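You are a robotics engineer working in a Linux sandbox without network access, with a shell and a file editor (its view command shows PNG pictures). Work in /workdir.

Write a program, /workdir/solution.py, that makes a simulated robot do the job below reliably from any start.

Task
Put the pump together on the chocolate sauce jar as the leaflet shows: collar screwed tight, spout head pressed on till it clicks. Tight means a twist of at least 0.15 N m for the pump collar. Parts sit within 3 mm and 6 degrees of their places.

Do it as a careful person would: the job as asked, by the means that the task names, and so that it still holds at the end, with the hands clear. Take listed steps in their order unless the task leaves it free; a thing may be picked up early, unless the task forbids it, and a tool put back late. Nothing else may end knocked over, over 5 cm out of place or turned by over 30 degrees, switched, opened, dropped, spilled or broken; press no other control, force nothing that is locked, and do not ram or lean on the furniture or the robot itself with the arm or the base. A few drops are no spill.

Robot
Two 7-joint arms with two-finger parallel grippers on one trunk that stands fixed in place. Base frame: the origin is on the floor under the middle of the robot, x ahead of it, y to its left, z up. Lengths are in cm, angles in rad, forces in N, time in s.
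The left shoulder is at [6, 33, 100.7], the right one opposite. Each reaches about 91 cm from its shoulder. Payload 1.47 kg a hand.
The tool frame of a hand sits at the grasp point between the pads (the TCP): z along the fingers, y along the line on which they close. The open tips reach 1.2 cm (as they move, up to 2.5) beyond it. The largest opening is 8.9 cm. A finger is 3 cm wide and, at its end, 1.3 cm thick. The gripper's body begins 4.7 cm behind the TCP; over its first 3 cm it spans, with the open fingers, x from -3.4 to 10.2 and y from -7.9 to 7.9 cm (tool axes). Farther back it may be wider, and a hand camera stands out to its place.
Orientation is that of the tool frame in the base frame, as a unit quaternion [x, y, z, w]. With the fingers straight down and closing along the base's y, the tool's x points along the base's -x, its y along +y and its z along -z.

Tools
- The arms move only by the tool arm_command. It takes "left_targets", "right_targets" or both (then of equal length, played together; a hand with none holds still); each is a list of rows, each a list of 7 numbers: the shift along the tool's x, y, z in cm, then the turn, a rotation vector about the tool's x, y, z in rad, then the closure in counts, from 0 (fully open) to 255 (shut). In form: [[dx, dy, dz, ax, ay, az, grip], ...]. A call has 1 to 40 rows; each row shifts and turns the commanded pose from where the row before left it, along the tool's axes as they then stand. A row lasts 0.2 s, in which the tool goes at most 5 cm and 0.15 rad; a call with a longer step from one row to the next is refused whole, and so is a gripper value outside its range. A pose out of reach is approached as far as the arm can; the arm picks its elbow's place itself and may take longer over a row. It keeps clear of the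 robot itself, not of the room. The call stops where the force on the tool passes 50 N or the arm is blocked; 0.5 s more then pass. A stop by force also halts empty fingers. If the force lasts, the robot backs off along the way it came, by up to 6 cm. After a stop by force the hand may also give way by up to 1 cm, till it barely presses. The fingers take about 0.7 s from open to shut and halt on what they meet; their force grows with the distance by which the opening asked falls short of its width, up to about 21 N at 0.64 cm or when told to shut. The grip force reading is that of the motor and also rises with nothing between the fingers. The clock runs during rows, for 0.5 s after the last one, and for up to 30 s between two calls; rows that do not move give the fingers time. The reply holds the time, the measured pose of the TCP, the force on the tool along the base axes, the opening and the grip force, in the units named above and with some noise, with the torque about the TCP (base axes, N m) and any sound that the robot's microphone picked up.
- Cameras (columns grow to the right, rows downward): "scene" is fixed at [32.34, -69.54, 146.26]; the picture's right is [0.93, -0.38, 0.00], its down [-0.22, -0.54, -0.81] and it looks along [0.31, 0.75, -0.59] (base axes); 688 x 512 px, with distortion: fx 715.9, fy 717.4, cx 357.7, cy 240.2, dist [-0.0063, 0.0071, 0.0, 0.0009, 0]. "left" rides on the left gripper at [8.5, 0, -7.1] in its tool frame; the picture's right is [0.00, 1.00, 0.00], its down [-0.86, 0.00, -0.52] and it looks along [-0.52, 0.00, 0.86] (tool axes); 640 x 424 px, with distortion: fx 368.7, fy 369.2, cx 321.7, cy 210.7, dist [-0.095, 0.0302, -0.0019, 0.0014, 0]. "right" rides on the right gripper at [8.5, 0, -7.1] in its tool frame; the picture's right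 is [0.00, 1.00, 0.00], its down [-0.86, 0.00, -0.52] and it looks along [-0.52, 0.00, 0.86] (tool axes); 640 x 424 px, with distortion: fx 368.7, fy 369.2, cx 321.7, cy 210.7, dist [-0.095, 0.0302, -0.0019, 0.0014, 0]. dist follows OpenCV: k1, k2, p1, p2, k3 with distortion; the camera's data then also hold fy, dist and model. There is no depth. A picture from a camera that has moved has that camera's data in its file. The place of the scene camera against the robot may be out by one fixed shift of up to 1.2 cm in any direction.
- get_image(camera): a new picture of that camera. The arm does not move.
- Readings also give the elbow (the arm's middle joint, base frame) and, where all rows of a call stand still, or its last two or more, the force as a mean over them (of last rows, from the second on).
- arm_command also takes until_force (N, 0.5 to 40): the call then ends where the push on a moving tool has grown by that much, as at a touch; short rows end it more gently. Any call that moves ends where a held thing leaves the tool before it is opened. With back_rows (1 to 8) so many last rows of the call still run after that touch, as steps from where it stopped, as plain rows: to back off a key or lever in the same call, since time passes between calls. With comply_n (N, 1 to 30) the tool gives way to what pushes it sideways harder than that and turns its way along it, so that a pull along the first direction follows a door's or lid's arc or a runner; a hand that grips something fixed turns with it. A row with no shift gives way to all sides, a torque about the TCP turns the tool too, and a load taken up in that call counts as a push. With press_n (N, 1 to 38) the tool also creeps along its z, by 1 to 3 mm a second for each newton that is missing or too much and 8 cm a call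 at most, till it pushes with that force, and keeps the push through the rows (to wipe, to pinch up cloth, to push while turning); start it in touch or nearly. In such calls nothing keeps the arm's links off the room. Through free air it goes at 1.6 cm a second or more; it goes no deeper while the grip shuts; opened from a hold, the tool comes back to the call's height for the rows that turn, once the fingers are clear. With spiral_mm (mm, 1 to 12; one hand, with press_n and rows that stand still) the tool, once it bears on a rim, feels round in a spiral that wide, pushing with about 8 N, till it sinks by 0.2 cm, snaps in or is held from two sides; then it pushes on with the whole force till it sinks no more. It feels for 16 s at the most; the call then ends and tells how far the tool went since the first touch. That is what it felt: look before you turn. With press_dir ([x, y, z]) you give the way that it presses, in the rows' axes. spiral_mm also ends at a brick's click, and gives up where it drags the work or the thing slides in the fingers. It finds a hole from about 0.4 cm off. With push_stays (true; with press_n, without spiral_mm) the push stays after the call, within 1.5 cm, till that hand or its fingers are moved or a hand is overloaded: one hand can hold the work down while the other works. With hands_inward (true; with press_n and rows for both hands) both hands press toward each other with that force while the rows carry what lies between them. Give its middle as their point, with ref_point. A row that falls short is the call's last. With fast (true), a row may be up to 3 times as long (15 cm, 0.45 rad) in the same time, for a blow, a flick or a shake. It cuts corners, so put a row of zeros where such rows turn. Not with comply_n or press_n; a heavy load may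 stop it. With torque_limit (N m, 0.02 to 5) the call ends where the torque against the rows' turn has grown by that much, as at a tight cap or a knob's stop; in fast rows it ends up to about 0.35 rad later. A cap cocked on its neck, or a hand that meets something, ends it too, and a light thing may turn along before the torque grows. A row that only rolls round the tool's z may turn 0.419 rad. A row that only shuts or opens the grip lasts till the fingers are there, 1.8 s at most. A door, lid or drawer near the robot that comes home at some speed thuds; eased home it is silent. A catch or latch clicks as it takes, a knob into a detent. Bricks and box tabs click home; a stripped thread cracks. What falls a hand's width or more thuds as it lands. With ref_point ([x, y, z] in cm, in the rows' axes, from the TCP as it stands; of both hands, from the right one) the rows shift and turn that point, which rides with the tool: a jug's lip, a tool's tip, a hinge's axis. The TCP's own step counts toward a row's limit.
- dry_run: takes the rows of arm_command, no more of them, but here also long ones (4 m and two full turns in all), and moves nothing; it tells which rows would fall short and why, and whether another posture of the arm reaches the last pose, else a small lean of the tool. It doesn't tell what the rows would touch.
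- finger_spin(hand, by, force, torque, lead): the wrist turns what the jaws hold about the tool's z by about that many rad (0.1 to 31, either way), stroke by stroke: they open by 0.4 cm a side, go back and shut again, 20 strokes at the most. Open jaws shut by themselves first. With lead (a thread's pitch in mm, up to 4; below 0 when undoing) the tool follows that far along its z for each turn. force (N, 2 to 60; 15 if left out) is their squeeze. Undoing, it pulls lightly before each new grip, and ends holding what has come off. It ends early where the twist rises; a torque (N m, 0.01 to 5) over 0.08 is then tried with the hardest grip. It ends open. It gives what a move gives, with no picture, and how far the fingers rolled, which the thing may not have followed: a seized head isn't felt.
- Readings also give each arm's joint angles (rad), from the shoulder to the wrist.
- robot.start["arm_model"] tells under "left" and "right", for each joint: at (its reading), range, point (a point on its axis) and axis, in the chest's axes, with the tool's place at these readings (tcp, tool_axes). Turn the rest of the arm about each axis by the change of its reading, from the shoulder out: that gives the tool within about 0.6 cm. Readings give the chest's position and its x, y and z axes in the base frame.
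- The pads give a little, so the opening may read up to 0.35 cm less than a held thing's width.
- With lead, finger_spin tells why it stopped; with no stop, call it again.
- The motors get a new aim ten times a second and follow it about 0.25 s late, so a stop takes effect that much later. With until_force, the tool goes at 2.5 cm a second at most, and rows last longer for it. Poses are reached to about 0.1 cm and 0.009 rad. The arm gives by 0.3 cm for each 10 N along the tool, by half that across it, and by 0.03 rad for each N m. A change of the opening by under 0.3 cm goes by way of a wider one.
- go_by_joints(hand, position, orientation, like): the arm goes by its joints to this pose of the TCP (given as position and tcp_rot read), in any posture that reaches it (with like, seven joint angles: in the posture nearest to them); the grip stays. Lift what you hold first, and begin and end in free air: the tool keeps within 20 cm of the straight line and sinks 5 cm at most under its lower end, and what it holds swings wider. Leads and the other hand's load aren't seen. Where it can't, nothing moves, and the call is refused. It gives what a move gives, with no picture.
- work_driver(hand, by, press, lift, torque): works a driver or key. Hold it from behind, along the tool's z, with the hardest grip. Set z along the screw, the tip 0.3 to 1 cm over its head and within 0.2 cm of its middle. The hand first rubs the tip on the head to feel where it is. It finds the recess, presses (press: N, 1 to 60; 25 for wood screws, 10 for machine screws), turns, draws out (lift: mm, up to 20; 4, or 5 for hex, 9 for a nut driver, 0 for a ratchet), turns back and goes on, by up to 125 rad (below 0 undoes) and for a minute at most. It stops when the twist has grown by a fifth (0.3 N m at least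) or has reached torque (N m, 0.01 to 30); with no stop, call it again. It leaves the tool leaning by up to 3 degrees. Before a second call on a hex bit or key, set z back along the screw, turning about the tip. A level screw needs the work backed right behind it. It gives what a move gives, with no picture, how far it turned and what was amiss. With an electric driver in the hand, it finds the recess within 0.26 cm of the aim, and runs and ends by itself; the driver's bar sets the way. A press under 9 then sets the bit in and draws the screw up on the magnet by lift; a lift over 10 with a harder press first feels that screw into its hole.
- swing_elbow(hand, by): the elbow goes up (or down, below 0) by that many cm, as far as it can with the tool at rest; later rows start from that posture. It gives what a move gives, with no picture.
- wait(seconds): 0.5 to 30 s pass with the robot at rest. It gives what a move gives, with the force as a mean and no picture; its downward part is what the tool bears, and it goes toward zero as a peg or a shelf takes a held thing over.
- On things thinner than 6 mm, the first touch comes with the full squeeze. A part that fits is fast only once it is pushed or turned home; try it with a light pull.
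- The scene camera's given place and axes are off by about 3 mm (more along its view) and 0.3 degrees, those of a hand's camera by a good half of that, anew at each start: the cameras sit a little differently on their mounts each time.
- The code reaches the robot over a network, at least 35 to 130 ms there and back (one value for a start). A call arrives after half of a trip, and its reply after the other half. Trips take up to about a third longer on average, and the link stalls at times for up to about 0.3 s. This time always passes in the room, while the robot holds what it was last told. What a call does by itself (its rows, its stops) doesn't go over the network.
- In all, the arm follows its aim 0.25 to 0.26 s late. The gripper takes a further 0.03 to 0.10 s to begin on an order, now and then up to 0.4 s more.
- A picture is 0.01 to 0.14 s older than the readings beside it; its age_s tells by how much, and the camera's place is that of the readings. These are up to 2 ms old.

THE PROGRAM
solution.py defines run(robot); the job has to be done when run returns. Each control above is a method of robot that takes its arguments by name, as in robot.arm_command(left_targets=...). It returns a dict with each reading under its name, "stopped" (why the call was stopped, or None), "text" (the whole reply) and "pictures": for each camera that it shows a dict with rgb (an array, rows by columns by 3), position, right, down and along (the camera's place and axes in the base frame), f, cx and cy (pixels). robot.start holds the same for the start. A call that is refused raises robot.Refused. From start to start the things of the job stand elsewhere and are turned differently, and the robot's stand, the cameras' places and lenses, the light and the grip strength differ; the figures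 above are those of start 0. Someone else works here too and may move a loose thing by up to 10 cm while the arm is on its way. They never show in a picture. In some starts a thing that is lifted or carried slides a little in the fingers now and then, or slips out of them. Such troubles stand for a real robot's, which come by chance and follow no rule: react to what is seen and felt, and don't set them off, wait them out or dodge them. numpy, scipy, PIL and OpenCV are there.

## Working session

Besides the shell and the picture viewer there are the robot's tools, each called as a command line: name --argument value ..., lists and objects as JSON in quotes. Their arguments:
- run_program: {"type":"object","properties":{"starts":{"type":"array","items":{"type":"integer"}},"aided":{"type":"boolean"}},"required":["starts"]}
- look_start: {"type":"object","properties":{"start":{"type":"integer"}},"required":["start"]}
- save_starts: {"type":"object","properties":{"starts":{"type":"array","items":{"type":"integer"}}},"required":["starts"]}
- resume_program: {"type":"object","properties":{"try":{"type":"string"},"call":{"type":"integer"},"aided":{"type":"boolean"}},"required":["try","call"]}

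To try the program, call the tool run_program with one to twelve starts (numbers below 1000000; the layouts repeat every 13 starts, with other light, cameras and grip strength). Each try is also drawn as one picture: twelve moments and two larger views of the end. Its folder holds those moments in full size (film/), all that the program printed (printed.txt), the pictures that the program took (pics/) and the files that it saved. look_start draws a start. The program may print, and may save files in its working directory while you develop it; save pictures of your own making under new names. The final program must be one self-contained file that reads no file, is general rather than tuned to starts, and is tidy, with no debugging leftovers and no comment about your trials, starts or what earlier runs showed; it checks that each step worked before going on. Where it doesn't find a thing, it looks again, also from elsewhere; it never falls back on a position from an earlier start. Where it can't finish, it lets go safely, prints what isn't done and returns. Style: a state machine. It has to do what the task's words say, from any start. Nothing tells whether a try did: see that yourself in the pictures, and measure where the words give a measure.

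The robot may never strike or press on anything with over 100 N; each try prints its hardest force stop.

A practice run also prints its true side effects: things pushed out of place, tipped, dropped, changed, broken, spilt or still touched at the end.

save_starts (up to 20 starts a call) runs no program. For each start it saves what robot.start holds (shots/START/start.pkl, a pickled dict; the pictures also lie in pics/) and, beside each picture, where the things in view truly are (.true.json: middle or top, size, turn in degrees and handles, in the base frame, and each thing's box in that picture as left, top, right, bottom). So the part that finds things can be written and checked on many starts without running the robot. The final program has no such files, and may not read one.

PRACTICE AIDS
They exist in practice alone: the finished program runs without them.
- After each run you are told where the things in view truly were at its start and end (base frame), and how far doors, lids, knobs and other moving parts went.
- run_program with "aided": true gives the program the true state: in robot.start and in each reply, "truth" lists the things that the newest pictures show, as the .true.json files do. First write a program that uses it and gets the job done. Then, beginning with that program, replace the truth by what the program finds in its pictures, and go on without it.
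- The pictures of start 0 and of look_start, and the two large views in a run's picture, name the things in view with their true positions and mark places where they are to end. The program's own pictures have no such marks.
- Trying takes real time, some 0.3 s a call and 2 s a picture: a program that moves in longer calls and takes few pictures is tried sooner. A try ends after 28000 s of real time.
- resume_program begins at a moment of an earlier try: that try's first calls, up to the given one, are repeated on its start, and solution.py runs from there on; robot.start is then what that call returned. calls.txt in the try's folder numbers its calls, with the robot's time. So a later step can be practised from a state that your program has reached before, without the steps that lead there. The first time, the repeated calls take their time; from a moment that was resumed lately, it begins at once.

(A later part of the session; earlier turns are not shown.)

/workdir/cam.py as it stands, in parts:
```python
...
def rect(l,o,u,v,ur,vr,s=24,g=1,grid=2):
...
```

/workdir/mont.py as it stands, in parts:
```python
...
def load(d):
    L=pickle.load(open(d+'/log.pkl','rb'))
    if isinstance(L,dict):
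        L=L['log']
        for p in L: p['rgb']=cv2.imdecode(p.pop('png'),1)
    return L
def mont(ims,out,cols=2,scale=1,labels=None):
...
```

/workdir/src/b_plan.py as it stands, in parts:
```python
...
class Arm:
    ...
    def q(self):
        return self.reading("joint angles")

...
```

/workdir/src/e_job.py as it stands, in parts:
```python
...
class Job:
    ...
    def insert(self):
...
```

run_program --starts '[2,3,4,5,6,7,8,9,10,11,12,13]' --aided true

```text
start 2: the program ran to its end; ended at 544 s after 403 calls; force stops 0; side effects: none; picture: runs/026_start2/film.png
truly, at the start (base frame, cm): pump barrel middle [62.0, 26.6, 76.3], turned -122.0 degrees; pump spring middle [61.0, 19.5, 76.8], turned 99.0 degrees; pump plunger middle [67.5, 20.0, 79.0], turned -90.0 degrees; pump collar middle [71.9, -19.2, 76.2], turned -12.0 degrees; spout head middle [62.1, 5.5, 76.3], turned 110.0 degrees; chocolate sauce jar middle [74.5, 6.0, 81.7], turned -90.0 degrees
truly, at the end (base frame, cm): pump plunger middle [74.4, 5.7, 90.9], turned -117.0 degrees; pump collar middle [74.4, 5.7, 88.8], turned 3.0 degrees; spout head middle [76.4, 4.9, 95.5], turned 69.0 degrees
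  #403 t=543.9 arm_c r 1  [ 42.   -42.03 106.81] az 0.2 tilt 30.1 F [-0.8, 0.3, 0.3] M [0.01, 0.01, 0.0] w 8.86 0.0

start 3: the program ran to its end; ended at 524 s after 406 calls; force stops 0; side effects: none; picture: runs/026_start3/film.png
truly, at the start (base frame, cm): pump barrel middle [67.8, 27.6, 76.3], turned 44.0 degrees; pump spring middle [55.1, 10.4, 76.8], turned 111.0 degrees; pump plunger middle [62.5, 15.0, 79.0], turned -90.0 degrees; pump collar middle [56.9, -2.2, 76.2], turned 125.0 degrees; spout head middle [63.0, -25.1, 76.3], turned -132.0 degrees; chocolate sauce jar middle [69.5, 1.0, 81.7], turned -90.0 degrees
truly, at the end (base frame, cm): pump plunger middle [69.5, 0.8, 90.9], turned -124.0 degrees; pump collar middle [69.5, 0.8, 88.8], turned 139.0 degrees; spout head middle [67.8, -0.6, 95.4], turned -51.0 degrees
  #406 t=524.1 arm_c r 1  [ 42.02 -41.95 106.81] az 0.3 tilt 30.1 F [-0.6, -0.2, -0.3] M [0.0, -0.01, 0.02] w 5.87 0.1

start 4: the program ran to its end; ended at 579 s after 430 calls; force stops 0; side effects: none; picture: runs/026_start4/film.png
truly, at the start (base frame, cm): pump barrel middle [57.0, -4.8, 76.3], turned -168.0 degrees; pump spring middle [74.1, 10.5, 76.8], turned 99.0 degrees; pump plunger middle [62.5, 15.0, 79.0], turned -90.0 degrees; pump collar middle [68.7, -18.8, 76.2], turned 135.0 degrees; spout head middle [71.7, -30.8, 76.3], turned -92.0 degrees; chocolate sauce jar middle [69.5, 1.0, 81.7], turned -90.0 degrees
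truly, at the end (base frame, cm): pump plunger middle [69.6, 1.0, 90.9], turned -137.0 degrees; pump collar middle [69.5, 1.0, 88.8], turned 105.0 degrees; spout head middle [68.7, -1.1, 95.4], turned -22.0 degrees
  #430 t=578.6 arm_c r 18  [ 42.06 -41.88 106.75] az 0.3 tilt 30.3 F [0.3, 0.2, -0.7] M [0.01, -0.01, -0.01] w 5.87 0.0

start 5: the program ran to its end; ended at 515 s after 395 calls; force stops 0; side effects: none; picture: runs/026_start5/film.png
truly, at the start (base frame, cm): pump barrel middle [57.0, -8.5, 76.2], turned -75.0 degrees; pump spring middle [59.0, 26.9, 76.8], turned -86.0 degrees; pump plunger middle [62.5, 10.0, 79.0], turned -90.0 degrees; pump collar middle [66.7, -25.4, 76.2], turned -136.0 degrees; spout head middle [55.8, -23.2, 76.3], turned -177.0 degrees; chocolate sauce jar middle [69.5, -4.0, 81.7], turned -90.0 degrees
truly, at the end (base frame, cm): pump plunger middle [69.7, -3.7, 90.9], turned -128.0 degrees; pump collar middle [69.6, -3.7, 88.8], turned -148.0 degrees; spout head middle [71.6, -2.8, 95.5], turned 115.0 degrees
  #395 t=514.9 arm_c r 16  [ 42.13 -42.   106.96] az 0.2 tilt 29.9 F [0.4, -0.3, -0.5] M [0.01, -0.01, 0.02] w 6.0 0.0

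start 6: the program ran to its end; ended at 13 s after 11 calls; force stops 0; side effects: none; picture: runs/026_start6/film.png
truly, at the start (base frame, cm): pump barrel middle [63.3, 46.8, 76.3], turned -58.0 degrees; pump spring middle [74.8, 36.9, 76.8], turned -3.0 degrees; pump plunger middle [62.5, 30.0, 79.0], turned -90.0 degrees; pump collar middle [77.8, 1.4, 76.2], turned 52.0 degrees; spout head middle [69.8, -7.9, 76.3], turned 90.0 degrees
truly, at the end (base frame, cm): pump barrel middle [63.3, 46.8, 76.3], turned -58.0 degrees; pump spring middle [74.8, 36.9, 76.8], turned -3.0 degrees; pump plunger middle [62.5, 30.0, 79.0], turned -90.0 degrees; pump collar middle [77.8, 1.4, 76.2], turned 52.0 degrees; spout head middle [69.8, -7.9, 76.3], turned 90.0 degrees
CRASH

start 7: the program ran to its end; ended at 271 s after 238 calls; force stops 0; side effects: none; picture: runs/026_start7/film.png
truly, at the start (base frame, cm): pump barrel middle [68.3, 34.4, 76.3], turned 148.0 degrees; pump spring middle [58.2, 18.8, 76.8], turned 135.0 degrees; pump plunger middle [62.5, 25.0, 79.0], turned -90.0 degrees; pump collar middle [81.3, -7.3, 76.2], turned -165.0 degrees; spout head middle [56.0, 8.8, 76.3], turned -92.0 degrees
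truly, at the end (base frame, cm): pump barrel middle [69.5, 11.0, 83.6], turned 90.0 degrees; pump plunger middle [69.5, 11.0, 90.9], turned -107.0 degrees; pump collar middle [70.8, -4.9, 76.2], turned 58.0 degrees; spout head middle [56.0, 8.8, 76.3], turned -92.0 degrees; chocolate sauce jar middle [69.5, 11.0, 81.7], turned -90.0 degrees; sauce pump board middle [73.5, 11.0, 76.1], turned -90.0 degrees
CRASH

start 8: the program ran to its end; ended at 513 s after 387 calls; force stops 0; side effects: none; picture: runs/026_start8/film.png
truly, at the start (base frame, cm): pump barrel middle [63.7, -1.2, 76.3], turned -151.0 degrees; pump spring middle [61.6, 15.1, 76.8], turned 160.0 degrees; pump plunger middle [67.5, 15.0, 79.0], turned -90.0 degrees; pump collar middle [73.0, -9.8, 76.2], turned 88.0 degrees; spout head middle [63.7, -12.3, 76.3], turned 102.0 degrees
truly, at the end (base frame, cm): pump plunger middle [74.5, 1.0, 90.9], turned -117.0 degrees; pump collar middle [74.5, 1.0, 88.8], turned 44.0 degrees; spout head middle [76.5, 2.0, 95.5], turned 117.0 degrees
  #387 t=513.3 arm_c r 18  [ 41.97 -42.03 106.87] az 0.3 tilt 30.1 F [0.5, 0.1, -0.4] M [0.0, -0.02, 0.03] w 5.98 0.2

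start 9: the program ran to its end; ended at 540 s after 400 calls; force stops 0; side effects: none; picture: runs/026_start9/film.png
truly, at the start (base frame, cm): pump barrel middle [69.9, 27.0, 76.3], turned 122.0 degrees; pump spring middle [70.3, 7.5, 76.8], turned 18.0 degrees; pump plunger middle [62.5, 10.0, 79.0], turned -90.0 degrees; pump collar middle [55.1, -12.0, 76.2], turned 46.0 degrees; spout head middle [71.0, -19.3, 76.3], turned 175.0 degrees; chocolate sauce jar middle [69.5, -4.0, 81.7], turned -90.0 degrees
truly, at the end (base frame, cm): pump plunger middle [69.1, -4.4, 90.9], turned -138.0 degrees; pump collar middle [69.1, -4.4, 88.8], turned 44.0 degrees; spout head middle [71.2, -3.7, 95.6], turned 108.0 degrees
  #400 t=540.2 arm_c r 16  [ 42.01 -41.98 106.7 ] az 0.0 tilt 29.8 F [-0.2, 0.2, -0.6] M [-0.01, -0.05, -0.04] w 5.92 0.0

start 10: the program ran to its end; ended at 521 s after 388 calls; force stops 0; side effects: none; picture: runs/026_start10/film.png
truly, at the start (base frame, cm): pump barrel middle [73.6, 21.2, 76.3], turned -123.0 degrees; pump spring middle [60.7, 15.0, 76.8], turned -13.0 degrees; pump plunger middle [62.5, 10.0, 79.0], turned -90.0 degrees; pump collar middle [59.0, -19.0, 76.2], turned 139.0 degrees; spout head middle [69.2, -34.0, 76.3], turned 96.0 degrees
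truly, at the end (base frame, cm): pump plunger middle [69.3, -4.0, 90.9], turned -136.0 degrees; pump collar middle [69.3, -4.0, 88.8], turned 137.0 degrees; spout head middle [71.3, -3.1, 95.5], turned 115.0 degrees
  #388 t=521.1 arm_c r 1  [ 42.04 -42.02 106.83] az -0.2 tilt 30.0 F [-0.2, 0.8, 0.3] M [-0.01, 0.01, 0.01] w 5.93 0.1

start 11: the program ran to its end; ended at 512 s after 391 calls; force stops 0; side effects: none; picture: runs/026_start11/film.png
truly, at the start (base frame, cm): pump barrel middle [57.4, -3.8, 76.3], turned -180.0 degrees; pump spring middle [67.2, 25.9, 76.8], turned -35.0 degrees; pump plunger middle [62.5, 10.0, 79.0], turned -90.0 degrees; pump collar middle [73.3, -19.0, 76.2], turned -118.0 degrees; spout head middle [56.2, -21.4, 76.3], turned 51.0 degrees; chocolate sauce jar middle [69.5, -4.0, 81.7], turned -90.0 degrees
truly, at the end (base frame, cm): pump plunger middle [69.5, -4.1, 90.9], turned -128.0 degrees; pump collar middle [69.5, -4.1, 88.8], turned -120.0 degrees; spout head middle [71.4, -3.2, 95.6], turned 115.0 degrees
  #391 t=512.1 arm_c r 16  [ 41.86 -42.05 106.88] az 0.1 tilt 30.1 F [0.5, -0.4, -0.2] M [0.0, 0.02, -0.01] w 5.94 0.0

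start 12: the program ran to its end; ended at 526 s after 402 calls; force stops 0; side effects: none; picture: runs/026_start12/film.png
truly, at the start (base frame, cm): pump barrel middle [61.6, 3.3, 76.2], turned -80.0 degrees; pump spring middle [64.5, -4.6, 76.8], turned -178.0 degrees; pump plunger middle [67.5, 10.0, 79.0], turned -90.0 degrees; pump collar middle [71.1, -15.1, 76.2], turned -109.0 degrees; spout head middle [75.0, -25.8, 76.3], turned 105.0 degrees
truly, at the end (base frame, cm): pump plunger middle [74.3, -4.1, 90.9], turned -126.0 degrees; pump collar middle [74.2, -4.1, 88.8], turned -132.0 degrees; spout head middle [76.2, -3.1, 95.6], turned 118.0 degrees
  #402 t=526.0 arm_c r 17  [ 41.92 -42.03 106.68] az 0.0 tilt 30.0 F [-0.3, 0.3, -0.6] M [0.0, 0.02, -0.02] w 5.86 0.1

start 13: the program ran to its end; ended at 515 s after 387 calls; force stops 0; side effects: none; picture: runs/026_start13/film.png
truly, at the start (base frame, cm): pump barrel middle [67.7, -9.6, 76.3], turned 143.0 degrees; pump spring middle [55.9, 9.7, 76.8], turned -17.0 degrees; pump plunger middle [62.5, 20.0, 79.0], turned -90.0 degrees; pump collar middle [73.6, -24.6, 76.2], turned -16.0 degrees; spout head middle [56.0, 3.3, 76.3], turned -75.0 degrees; chocolate sauce jar middle [69.5, 6.0, 81.7], turned -90.0 degrees
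truly, at the end (base frame, cm): pump plunger middle [69.4, 5.8, 90.9], turned -120.0 degrees; pump collar middle [69.4, 5.8, 88.8], turned -1.0 degrees; spout head middle [67.8, 7.3, 95.4], turned -134.0 degrees
  #387 t=515.1 arm_c r 1  [ 41.98 -41.97 106.78] az -0.2 tilt 29.8 F [0.6, -0.4, -0.2] M [-0.02, 0.02, -0.01] w 8.9 0.0
```

```bash
cd /workdir; tail -5 runs/026_start6/trace.txt | cut -c1-150; echo ---7; grep -v go_by runs/026_start7/trace.txt | sed 's/ M \[[^]]*\]//' | tail -42 | cut -c1-230; for s in 2 3 4 5 8 9 10 11 12 13; do echo "== $s"; grep -E 'STATE SURVEY|!! (no route|refused)|stop at|pressed|lowest|heard|engaged|grasp' runs/026_start$s/trace.txt | sed -E 's/^.*heard/heard/; s/Hold\(tilt=([0-9]+), height=([0-9.]+).*\)/\1,\2/; s/([0-9]\.[0-9][0-9])[0-9]+/\1/g' | cut -c1-60 | tr '\n' ';'; echo; done
```

```text
    t=s.r.truth['chocolate sauce jar']; return Pose([*t['centre'][:2],74.8],yaw(t['yaw']-90))
      ~~~~~~~~~^^^^^^^^^^^^^^^^^^^^^^^
KeyError: 'chocolate sauce jar'

CRASH
---7
STATE CHECK plunger
  #203 t=227.0 arm_c l 9  [59.57 14.61 97.66] az -19.1 tilt 75.1 F [-0.3, -0.2, -0.1] w 3.27 0.1
  #204 pic 28 left check
STATE PICK collar
  #213 t=237.6 arm_c l 1  [ 42.02  42.01 106.79] az 0.1 tilt 30.0 F [0.7, 0.3, 0.8] w 3.27 0.1
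  #214 t=238.7 arm_c r 1  [64.86 -2.36 94.6 ] az 71.1 tilt 87.9 F [0.0, -0.2, -0.7] w 6.89 0.0
  #221 t=246.1 arm_c r 1  [81.27 -7.34 84.89] az 0.1 tilt 43.9 F [-0.3, 0.4, -0.7] w 6.89 0.1
grasp right 0.12 Hold(tilt=44, height=3.2, depth=0, width=4.75, cost=0.0) 0 6.95
  #222 pic 29 right near
  #223 t=246.9 arm_c r 1  [81.29 -7.3  83.97] az 0.1 tilt 43.9 F [0.5, -0.8, 0.3] w 6.89 0.1
  #224 t=249.9 arm_c r 6 {'until_force': 5} [81.34 -7.41 78.  ] az 0.1 tilt 43.9 F [-1.4, -0.1, 0.4] w 6.89 0.0
  #225 t=251.5 arm_c r 1  [81.34 -7.4  78.  ] az 0.1 tilt 43.9 F [0.0, 0.2, 0.8] w 4.64 28.0
  #226 pic 30 right gripped INHAND ('collar', array([-1.21,  0.  ,  1.2 ]), 0)
  #227 t=253.1 arm_c r 5  [81.18 -7.45 82.35] az 0.1 tilt 43.9 F [0.1, -0.3, -0.3] w 4.64 28.3
  #228 pic 31 right lifted INHAND ('collar', array([-1.27, -0.05,  1.2 ]), 0)
STATE CARRY collar
  #229 t=255.5 arm_c r 11  [71.33  2.15 95.2 ] az 21.5 tilt 44.4 F [-0.8, 0.2, 1.6] w 0.02 20.0 stopped in row 8 (right hand): the held thing left the tool
  #230 pic 32 right target
STATE SURVEY collar
  #231 t=260.5 arm_c r 20  [ 41.83 -42.23 106.49] az -0.2 tilt 29.9 F [-0.5, -0.7, -0.6] w 0.02 20.5
  #232 t=261.6 arm_c l 1  [ 42.    42.04 106.79] az 0.1 tilt 30.0 F [0.5, 0.6, -0.1] w 8.83 0.0
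  #233 t=263.5 arm_c l 6  [ 50.01  30.03 105.92] az -0.0 tilt 37.9 F [-0.9, -0.1, -0.4] w 8.83 0.1
  #234 pic 33 left survey
  #235 t=265.4 arm_c l 6  [ 42.03  41.99 106.8 ] az -0.2 tilt 30.3 F [-0.3, 0.3, 0.1] w 8.83 0.0
  #236 t=266.8 arm_c r 1  [ 41.85 -42.23 106.53] az -0.2 tilt 29.9 F [0.5, 0.3, -0.6] w 8.86 0.0
  #237 t=271.0 arm_c r 17  [ 50.1   -8.12 105.85] az -0.1 tilt 37.6 F [0.0, -0.9, 0.1] w 8.86 0.1
  #238 pic 34 right survey
STATE PICK collar
Traceback (most recent call last):
  File "solution.py", line 921, in run
    try: real_run(spy)
         ~~~~~~~~^^^^^
  File "solution.py", line 881, in run
    Job(robot).run()
    ~~~~~~~~~~~~~~^^
  File "solution.py", line 604, in run
    state = getattr(self, state.name.lower())()
  File "solution.py", line 722, in pick
    raise Stuck(f"no way to take the {part.name}")
<run_path>.Stuck: no way to take the collar

CRASH
== 2
grasp left 0.59 75,9.1 0 5.0;lowest 6.90 6.94;grasp left 0.0 45,4.4 0 3.97;lowest 13.50 13.41;grasp left 0.0 45,7.6 0 3.33;lowest 11.60 11.87;grasp right 0.0 44,3.2 0 6.95;engaged at 13.52;stop at 1089.21;grasp left 0.18 45,3.3 0 5.95;heard: snap;pressed to 19.14;
== 3
grasp left 0.1 90,9.4 0 5.0;lowest 6.30 6.15;grasp left 0.04 45,4.4 0 3.97;lowest 13.80 13.88;grasp left 0.0 45,7.6 0 3.33;lowest 11.60 11.85;grasp right 0.25 44,3.2 0 6.95;engaged at 13.45;stop at 1085.46;grasp right 0.0 45,3.3 150 5.95;grasp right 0.0 45,3.3 170 5.95;heard: snap;pressed to 19.11;
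== 4
grasp right 0.84 90,9.4 340 5.0;lowest 6.50 6.42;grasp left 0.23 45,4.4 270 3.97;lowest 14.00 13.96;grasp left 0.0 45,7.6 0 3.33;lowest 11.60 11.86;grasp right 0.0 44,3.2 0 6.95;grasp right 0.0 44,3.2 0 6.95;engaged at 13.61;stop at 1137.11;grasp right 0.0 45,3.3 140 5.95;STATE SURVEY spout head;grasp right 0.0 45,3.3 140 5.95;heard: snap;pressed to 19.13;
== 5
grasp right 0.35 90,9.4 0 5.0;lowest 6.30 6.19;grasp left 0.0 45,4.4 0 3.97;lowest 13.70 13.81;grasp left 0.05 45,7.6 0 3.33;lowest 11.60 11.92;grasp right 0.0 44,3.2 20 6.95;engaged at 13.49;stop at 1096.64;grasp right 0.0 45,3.3 0 5.95;heard: snap;pressed to 19.17;
== 8
grasp right 0.64 90,12.0 0 5.75;lowest 3.60 3.65;grasp left 0.0 45,4.4 0 3.97;lowest 13.60 13.64;grasp left 0.0 45,7.6 0 3.33;lowest 11.60 11.92;grasp right 0.05 44,3.2 60 6.95;engaged at 13.48;stop at 1090.55;grasp right 0.0 45,3.3 0 5.95;heard: snap;pressed to 19.07;
== 9
grasp left 0.02 90,9.4 0 5.0;lowest 6.50 6.42;grasp left 0.61 60,4.1 260 3.97;lowest 13.60 13.69;grasp left 0.05 45,7.6 0 3.33;lowest 11.60 11.86;grasp right 0.0 44,3.2 0 6.95;engaged at 13.46;stop at 1100.84;grasp right 0.0 45,3.3 0 5.95;heard: snap;pressed to 19.10;
== 10
grasp left 1.05 90,9.4 0 5.0;lowest 6.40 6.41;grasp left 0.0 45,4.4 270 3.97;lowest 13.80 13.77;grasp left 0.05 45,7.6 0 3.33;lowest 11.60 11.90;grasp right 0.0 44,3.2 0 6.95;engaged at 13.55;stop at 1090.51;grasp right 0.0 45,3.3 0 5.95;heard: snap;pressed to 19.08;
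== 11
grasp right 0.81 70,12.0 0 5.75;lowest 4.10 4.01;grasp left 0.0 45,4.4 0 3.97;lowest 13.80 13.71;grasp left 0.05 45,7.6 0 3.33;lowest 11.60 11.92;grasp right 0.0 44,3.2 10 6.95;engaged at 13.49;stop at 1089.09;grasp right 0.0 45,3.3 0 5.95;heard: snap;pressed to 19.16;
== 12
grasp left 0.47 90,9.4 0 5.0;lowest 6.30 6.20;grasp right 0.18 45,4.4 0 3.97;lowest 13.50 13.43;grasp left 0.05 45,7.6 0 3.33;lowest 11.60 11.91;grasp right 0.0 44,3.2 30 6.95;engaged at 13.54;stop at 1088.41;grasp right 0.0 45,3.3 0 5.95;heard: snap;pressed to 19.12;
== 13
grasp right 0.79 90,9.4 10 5.0;lowest 6.30 6.19;grasp left 0.06 45,4.4 280 3.97;lowest 13.50 13.45;grasp left 0.0 45,7.6 0 3.33;lowest 11.60 11.96;grasp right 0.0 44,3.2 0 6.95;engaged at 13.48;stop at 1091.08;grasp left 0.2 45,3.3 140 5.95;grasp left 1.19 45,3.3 200 5.95;heard: snap;pressed to 19.16;
```

```bash
cd /workdir; cat > slides.py <<'E'
import pickle,sys,glob,numpy as np
from scipy.spatial.transform import Rotation
np.set_printoptions(precision=2,suppress=True,linewidth=200)
for d in sys.argv[1:]:
    L=pickle.load(open(d+'/log.pkl','rb'))['log']; ref=None; prev={}
    for i,p in enumerate(L):
        for n,t in p['truth'].items():
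            if n in prev and n in p['seen'] and p['tag'] in('near','survey','calib') and np.linalg.norm(np.array(t['centre'])-prev[n])>.25 and t['centre'][2]<82 : print(d[-7:],i,p['tag'],'MOVED',n,prev[n],t['centre'],t['yaw'],t['tilt'])
            prev[n]=np.array(t['centre'])
        if p['tag'] in('gripped','lifted','target','side','over'):
            h=p['cam'] if p['tag']!='side' else {'left':'right','right':'left'}[p['cam']]
            s=p['state']; R=Rotation.from_quat(s[h+'_tcp_rot']).as_matrix(); P=np.array(s[h+'_position'])
            if p['tag']=='gripped':
                c=[t for t in p['truth'].values() if t['name'][-3:] not in('ard','jar','let')]; name=min(c,key=lambda t:np.linalg.norm(t['centre']-P))['name']; ref=None
            if name not in p['seen']: print(d[-7:],i,p['tag'],name,'unseen'); continue
            t=p['truth'][name]; v=R.T@(np.array(t['centre'])-P)
            if ref is None: ref=v
            if np.linalg.norm(v-ref)>.2 or (p['tag']=='over' and t['tilt']>1): print(d[-7:],i,p['tag'],name,'SLID',v-ref,'tilt',t['tilt'],'w',s[h+'_width'])
E
python3 slides.py runs/024_start1 runs/026_start{2,3,4,5,7,8,9,10,11,12,13} | head -70
```

```text
_start3 39 near MOVED spout head [ 63.  -25.1  76.3] [68.4, -17.4, 76.3] -136.0 0
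_start3 45 over spout head SLID [ 0.   -0.04  0.15] tilt 2 w 3.68
_start4 18 target pump spring SLID [ 0.03 -0.09 -0.24] tilt 0 w 1.73
_start4 19 side pump spring SLID [ 0.09 -0.05 -0.24] tilt 0 w 1.73
_start4 20 over pump spring SLID [ 0.09 -0.05 -0.24] tilt 0 w 1.73
_start4 29 near MOVED pump collar [ 68.7 -18.8  76.2] [76.4, -15.7, 76.2] 136.0 0
_start4 35 over pump collar SLID [ 0.01  0.02 -0.02] tilt 4 w 4.62
_start4 43 lifted spout head SLID [-3.23 -0.2   3.35] tilt 0 w 2.62
_start4 44 target spout head SLID [-3.28 -0.33  3.29] tilt 0 w 0.0
_start7 32 target pump collar SLID [-14.25   6.51  10.18] tilt 180 w 0.02
_start9 42 target spout head SLID [-0.04  0.23 -0.14] tilt 0 w 3.71
_start9 43 side spout head SLID [-0.08  0.19 -0.12] tilt 0 w 3.71
_start9 44 over spout head SLID [-0.08  0.19 -0.12] tilt 0 w 3.71
start10 18 target pump spring SLID [-0.07 -0.05 -0.19] tilt 1 w 1.72
start12 42 target spout head SLID [-0.08 -0.18 -0.16] tilt 0 w 3.72
start12 43 side spout head SLID [-0.07 -0.27 -0.12] tilt 0 w 3.72
start12 44 over spout head SLID [-0.07 -0.27 -0.12] tilt 0 w 3.72
start13 39 near MOVED spout head [56.   3.3 76.3] [61.0, -0.7, 76.3] -65.0 0
```

```bash
cd /workdir; grep -v go_by runs/026_start4/trace.txt | sed 's/ M \[[^]]*\]//' | grep -B12 -A12 'STATE SURVEY' | cut -c1-220; cat mont.py
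```

```text
  #349 t=475.5 arm_c r 1  [ 73.9  -30.85  85.01] az -41.9 tilt 44.8 F [0.0, 0.0, 0.3] w 5.96 0.0
grasp right 0.0 Hold(tilt=45, height=3.3, depth=0, width=3.75, cost=0.0) 140 5.95
  #350 pic 41 right near
  #351 t=476.4 arm_c r 1  [ 73.96 -30.86  84.03] az -41.8 tilt 44.8 F [-0.3, 1.3, 0.4] w 5.96 0.1
  #352 t=479.4 arm_c r 6 {'until_force': 5} [ 73.94 -30.85  78.01] az -41.9 tilt 44.8 F [0.6, 1.5, 0.7] w 5.96 0.1
  #353 t=480.9 arm_c r 1  [ 73.89 -30.9   78.  ] az -41.8 tilt 44.8 F [-0.1, -0.3, -0.1] w 3.77 27.6
  #354 pic 42 right gripped INHAND ('t head', array([-2.33,  1.39, -0.07]), 0)
  #355 t=482.8 arm_c r 5  [ 73.89 -30.82  82.55] az -41.8 tilt 44.8 F [0.1, 0.6, 0.1] w 2.62 0.1
  #356 pic 43 right lifted
STATE CARRY spout head
  #357 t=483.9 arm_c r 14  [ 73.87 -30.96  82.54] az -42.2 tilt 44.8 F [-0.4, -0.1, 0.6] w 0.0 22.7 stopped in row 1 (right hand): the held thing left the tool
  #358 pic 44 right target
STATE SURVEY spout head
  #366 t=493.4 arm_c r 1  [ 42.04 -42.04 106.8 ] az -0.0 tilt 29.9 F [0.2, 0.0, 0.1] w 0.0 22.6
  #367 t=496.8 arm_c l 13  [ 49.98  19.74 105.99] az -0.0 tilt 37.8 F [-0.1, -0.5, -1.5] w 8.88 0.1
  #368 pic 45 left survey
  #369 t=499.4 arm_c l 9  [ 41.84  42.09 106.76] az 0.1 tilt 30.1 F [0.3, 0.2, -0.3] w 8.88 0.1
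  #370 t=500.8 arm_c r 1  [ 42.03 -41.99 106.8 ] az 0.1 tilt 29.9 F [0.2, 0.2, 0.8] w 8.87 0.0
  #371 t=504.4 arm_c r 14  [ 50.04 -18.27 106.05] az 0.3 tilt 38.2 F [-0.3, 0.4, 0.0] w 8.87 0.1
  #372 pic 46 right survey
STATE PICK spout head
  #373 t=506.4 arm_c r 1  [ 50.05 -18.27 106.05] az 0.3 tilt 38.1 F [-0.2, 0.8, -0.2] w 6.0 0.0
  #379 t=513.3 arm_c r 1  [ 74.1  -30.81  85.05] az -45.0 tilt 45.2 F [-0.4, 0.1, 0.6] w 6.0 0.0
grasp right 0.0 Hold(tilt=45, height=3.3, depth=0, width=3.75, cost=0.0) 140 5.95
  #380 pic 47 right near
import pickle,sys,numpy as np,cv2
def load(d):
    L=pickle.load(open(d+'/log.pkl','rb'))
    if isinstance(L,dict):
        L=L['log']
        for p in L: p['rgb']=cv2.imdecode(p.pop('png'),1)
    return L
def mont(ims,out,cols=2,scale=1,labels=None):
    h=max(i.shape[0] for i in ims); w=max(i.shape[1] for i in ims); rows=-(-len(ims)//cols)
    W=np.zeros((rows*h,cols*w,3),np.uint8)
    for j,im in enumerate(ims):
        im=np.ascontiguousarray(im).copy()
        if labels is not None: cv2.putText(im,str(labels[j]),(4,int(14/min(scale,1))),0,0.45/min(scale,1),(0,255,0),1 if scale>.7 else 2)
        W[(j//cols)*h:(j//cols)*h+im.shape[0],(j%cols)*w:(j%cols)*w+im.shape[1]]=im
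    if scale!=1: W=cv2.resize(W,None,fx=scale,fy=scale,interpolation=cv2.INTER_AREA if scale<1 else cv2.INTER_CUBIC)
    cv2.imwrite(out,W[:,:,::-1])
if __name__=='__main__':
    L=load(sys.argv[1]); idx=list(map(int,sys.argv[3:])); n=len(idx)
    mont([L[i]['rgb'] for i in idx],sys.argv[2],cols=2 if n<=4 else 3,scale=1 if n<=4 else .7,labels=[f"{i} {L[i]['cam']} {L[i]['tag']}" for i in idx])
```

```bash
cd /workdir; cat > mm.py <<'E'
import sys
from mont import *
# usage: mm.py out cols scale run:idx ...
out,cols,scale=sys.argv[1],int(sys.argv[2]),float(sys.argv[3]); ims=[];lab=[];C={}
for a in sys.argv[4:]:
    d,i=a.split(':'); d=d if '/' in d else 'runs/'+(d if '_' in d else '026_start'+d)
    L=C.setdefault(d,None) or load(d); C[d]=L
    if not i.isdigit():
        t,k=(i.split('.')+['0'])[:2]; i=[j for j,p in enumerate(L) if p['tag']==t][int(k)]
    p=L[int(i)]; ims.append(p['rgb']); lab.append(f"{d[-7:]} {i} {p['cam']} {p['tag']}")
mont(ims,out,cols,scale,lab)
E
python3 mm.py v/a.png 3 0.75 2:0 2:1 3:0 4:0 4:1 5:1 7:0 7:34 8:0 9:1 10:0 11:1
```

```text
(no output)
```

View /workdir/v/a.png

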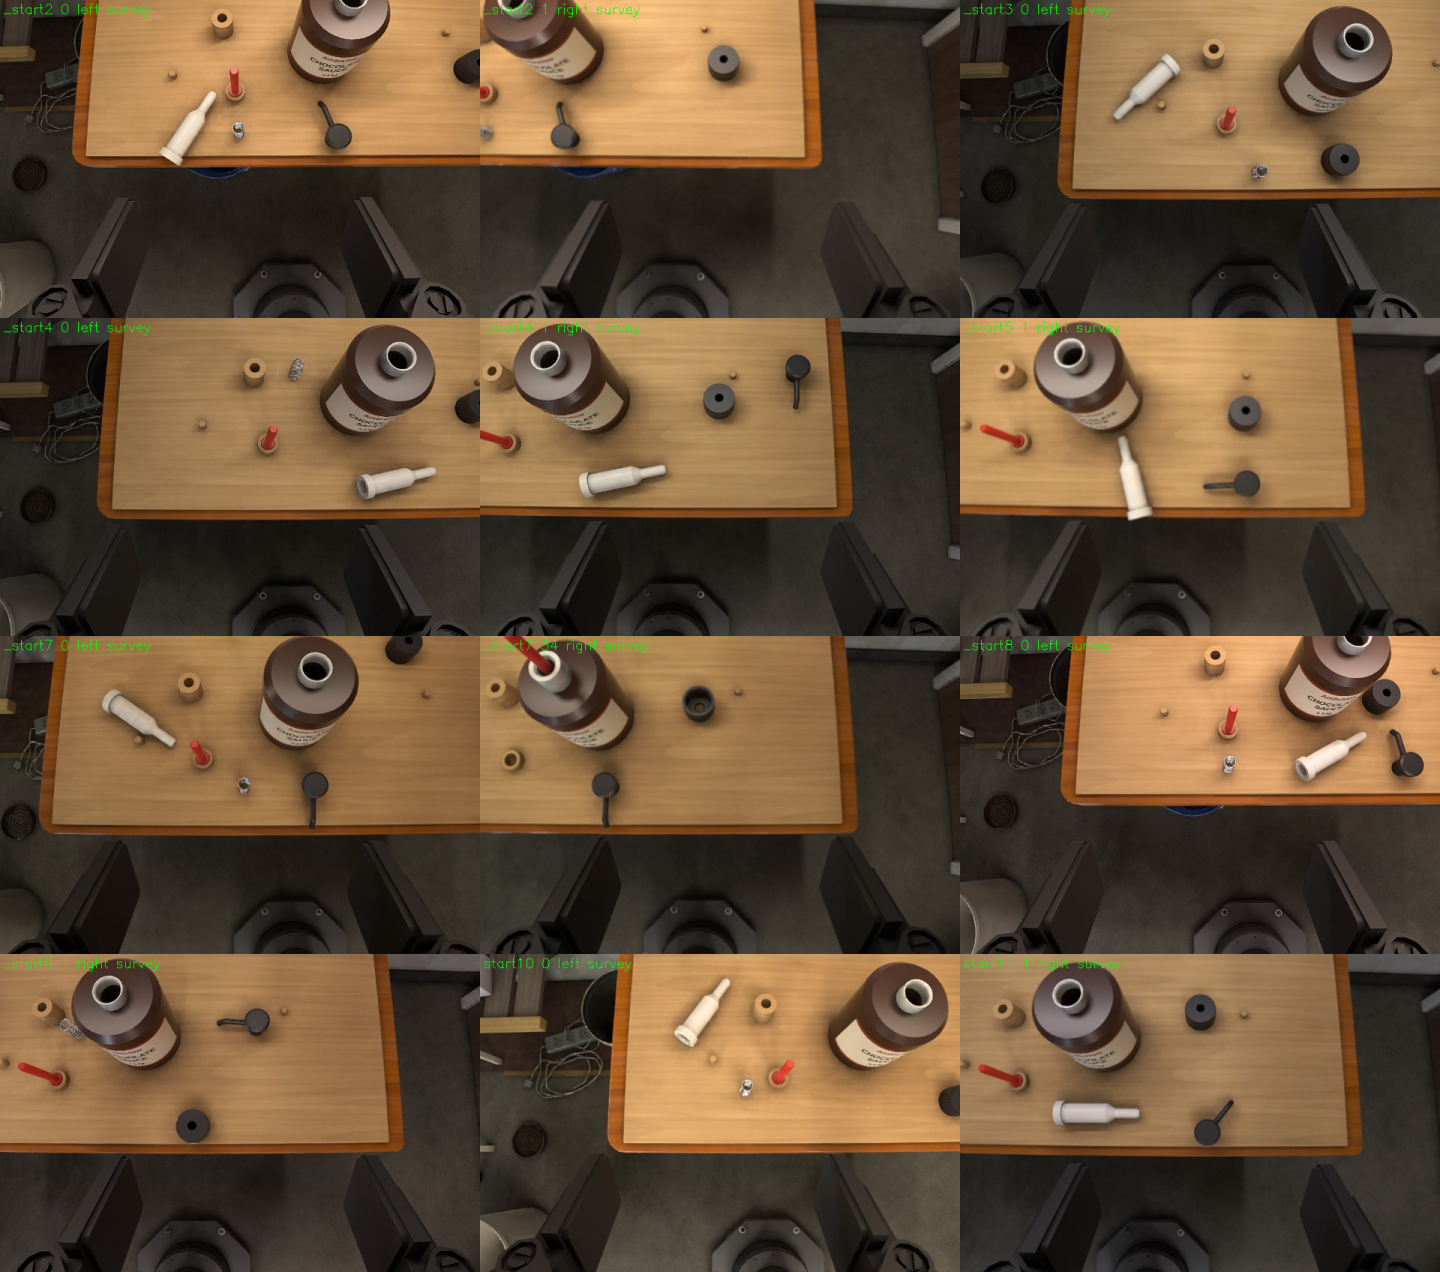

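```bash
cd /workdir; python3 mm.py v/a.png 3 0.75 2:calib.0 2:calib.1 5:calib.5 2:near.0 2:near.1 2:near.2 2:near.3 2:near.4 9:near.1 2:target.0 2:over.0 2:side.0; python3 mm.py v/b.png 3 0.75 8:target.1 8:over.1 8:side.1 8:target.2 8:over.2 8:side.2 8:target.3 8:over.3 8:side.3 8:target.4 8:over.4 8:side.4
```

```text
(no output)
```

View /workdir/v/a.png

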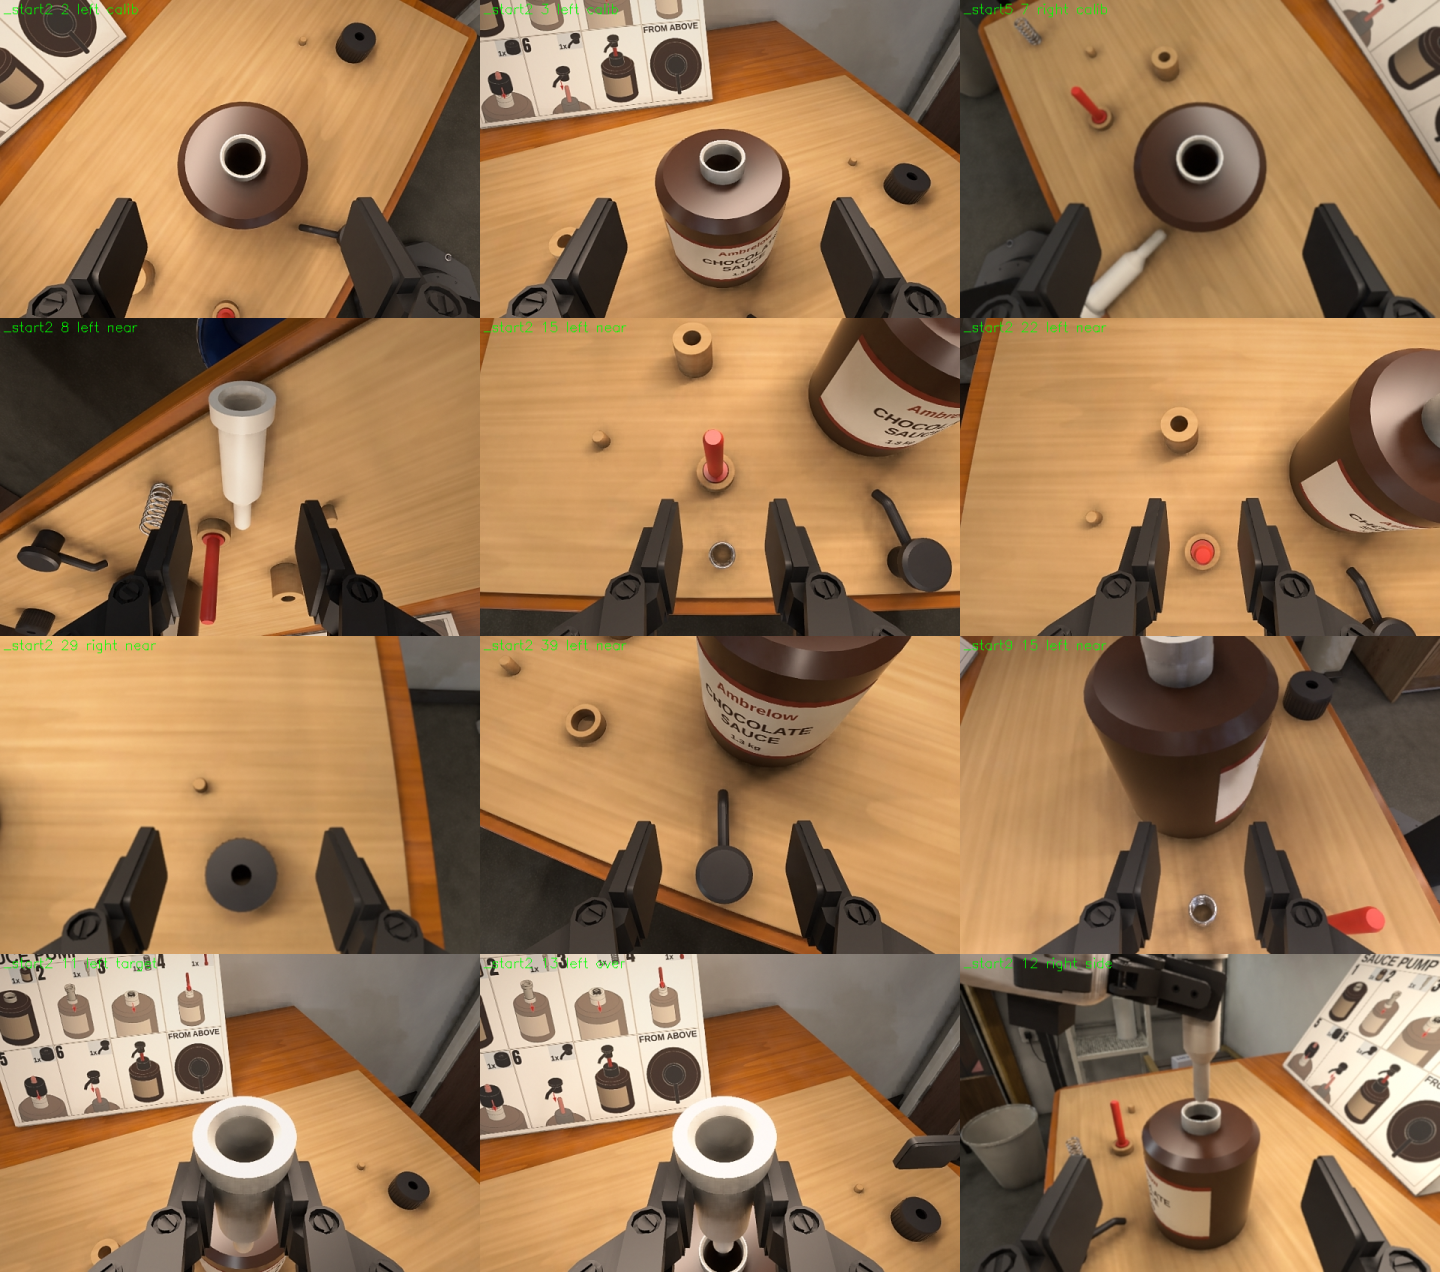

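View /workdir/v/b.png

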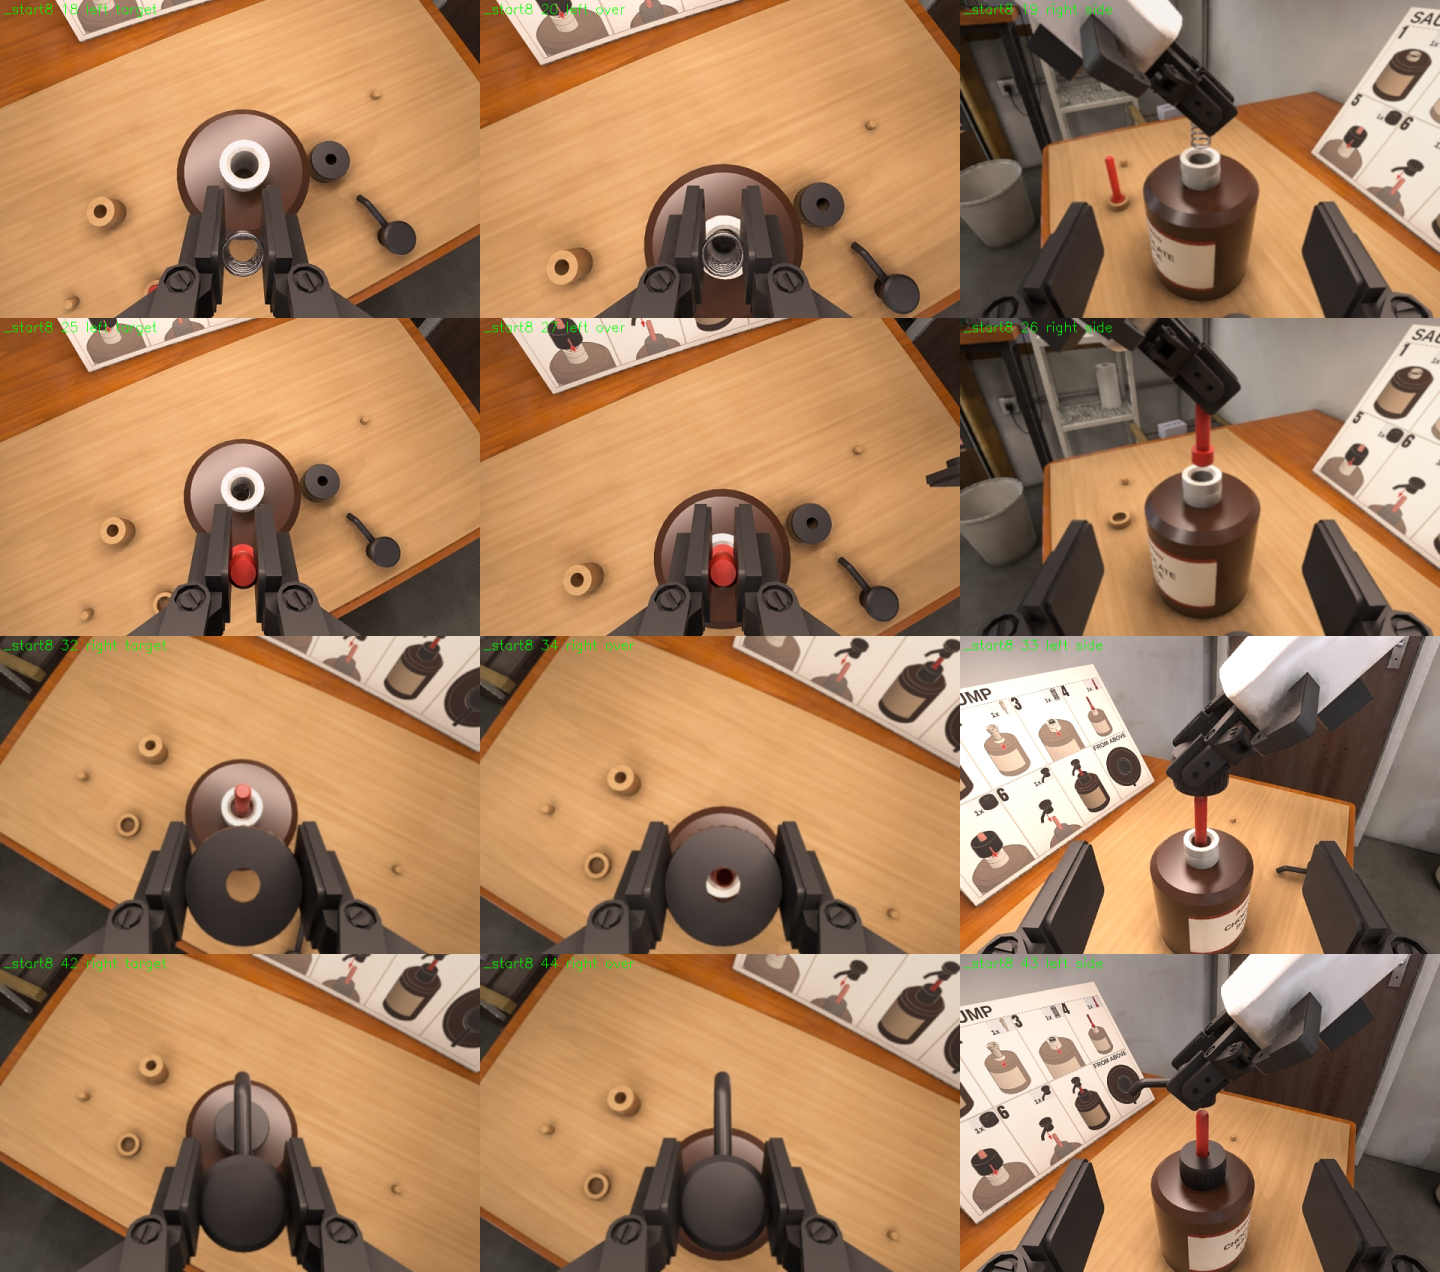

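```bash
cd /workdir; cat cam.py; cat > /tmp/lf.py <<'E'
import sys; sys.path.insert(0,'/workdir')
from mont import *
from cam import *
ims=[]
for s in (2,3,4,5,8,9,10,11,12,13):
    L=load(f'runs/026_start{s}'); p=L[3]; j=np.array(p['truth']['chocolate sauce jar']['centre'])
    ims.append(cv2.resize(p['rgb'][:150,:330],None,fx=1.4,fy=1.4,interpolation=cv2.INTER_CUBIC))
mont(ims[:9],'v/a.png',3)
for s,n in((3,'spout head'),(4,'pump collar')):
    print([(p['tag'],p['truth'][n]['tilt'],p['state']['clock']) for p in load(f'runs/026_start{s}') if n in p['seen'] and p['tag'] in('gripped','lifted','target','side','over')][-12:])
E
python3 /tmp/lf.py
```

```text
import numpy as np,cv2,pickle
from scipy.spatial.transform import Rotation as Rot
np.set_printoptions(precision=2,suppress=True,linewidth=200)
def proj(p,X):
    X=np.asarray(X,float); d=X-p['position']; z=d@p['along']; x=d@p['right']/z; y=d@p['down']/z
    k1,k2,p1,p2,k3=p['dist']; r=x*x+y*y; g=1+r*(k1+r*(k2+r*k3))
    return np.stack([p['f']*(x*g+2*p1*x*y+p2*(r+2*x*x))+p['cx'],p['fy']*(y*g+p1*(r+2*y*y)+2*p2*x*y)+p['cy']],-1)
def pose(l,h): return np.array(l['state'][h+'_position']),Rot.from_quat(l['state'][h+'_tcp_rot']).as_matrix()
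def rect(l,o,u,v,ur,vr,s=24,g=1,grid=2):
    U,V=np.meshgrid(np.arange(ur[0],ur[1],1/s),np.arange(vr[0],vr[1],1/s))
    m=proj(l,o+U[...,None]*u+V[...,None]*v).astype(np.float32)
    im=cv2.remap(l['rgb'],m[...,0],m[...,1],cv2.INTER_CUBIC); im=(255*(im/255.)**g).astype(np.uint8)
    ov=im.copy()
    for a in np.arange(np.ceil(ur[0]/grid)*grid,ur[1],grid):
        x=int(round((a-ur[0])*s)); cv2.line(ov,(x,0),(x,im.shape[0]),(0,255,0) if a else (255,0,0),1); cv2.putText(im,'%g'%a,(x+2,im.shape[0]-4),0,.4,(255,255,0),1)
    for a in np.arange(np.ceil(vr[0]/grid)*grid,vr[1],grid):
        y=int(round((a-vr[0])*s)); cv2.line(ov,(0,y),(im.shape[1],y),(0,255,0) if a else (255,0,0),1); cv2.putText(im,'%g'%a,(2,y-2),0,.4,(255,255,0),1)
    return cv2.addWeighted(im,.7,ov,.3,0)
[('side', 0, 228.7), ('over', 0, 228.7), ('gripped', 0, 268.8), ('lifted', 0, 270.4), ('target', 0, 273.2), ('side', 0, 283.6), ('over', 0, 283.6), ('gripped', 0, 464.4), ('lifted', 2, 466.1), ('target', 2, 469.4), ('side', 2, 478.6), ('over', 2, 478.6)]
[('lifted', 0, 276.9), ('target', 4, 280.1), ('side', 4, 292.3), ('over', 4, 292.3), ('gripped', 0, 480.9), ('lifted', 0, 482.8), ('target', 0, 483.9), ('gripped', 0, 518.9), ('lifted', 0, 520.6), ('target', 0, 524.4), ('side', 0, 535.7), ('over', 0, 535.7)]
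```

View /workdir/v/a.png

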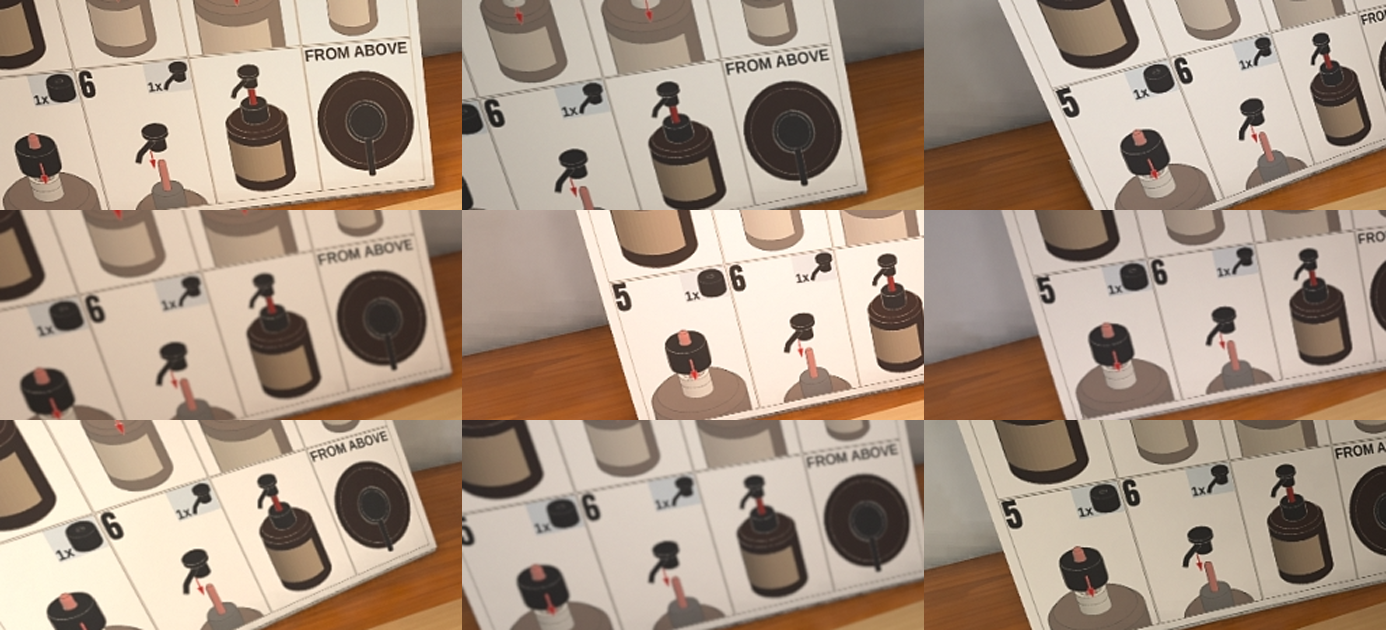

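```bash
cd /workdir; cat > /tmp/r.py <<'E'
import sys; sys.path.insert(0,'/workdir')
from mont import *
from cam import *
L=load('runs/026_start8'); ims=[]
UP=np.array([0,0,1.])
def side(p,o,ur,vr,s,g=.6):
    d=o-p['position']; d[2]=0; d/=np.linalg.norm(d); u=np.cross(d,UP)
    print('elev',np.degrees(np.arctan2(p['position'][2]-o[2]-14,np.linalg.norm((o-p['position'])[:2]))))
    return rect(p,o,u,-UP,ur,vr,s,g,1)
j=np.array([74.5,1,74.8])
ims.append(side(L[19],j,(-7,7),(-19,-6),46))
ims.append(side(L[43],j,(-7,7),(-25,-12),46))
p=L[45]; print(p['tag'],p['truth']['spout head'])
ims.append(side(L[45],j,(-7,7),(-24,-11),46))
L=load('runs/026_start3'); p=[q for q in L if q['tag']=='check'][-1]; print(p['truth']['spout head'])
ims.append(side(p,np.array([69.5,.8,74.8]),(-7,7),(-24,-11),46))
mont(ims,'v/a.png',2)
E
python3 /tmp/r.py
```

```text
elev 34.78688193892433
elev 43.6287352073915
check {'name': 'spout head', 'centre': [76.5, 2.0, 95.5], 'size': [3.8, 8.2, 3.1], 'yaw': 117.0, 'tilt': 1, 'foot_top_z': [93.9, 97.2]}
elev 50.846237277916195
{'name': 'spout head', 'centre': [67.8, -0.6, 95.4], 'size': [3.8, 8.2, 3.1], 'yaw': -51.0, 'tilt': 3, 'foot_top_z': [93.6, 97.2]}
elev 51.01858412142823
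```

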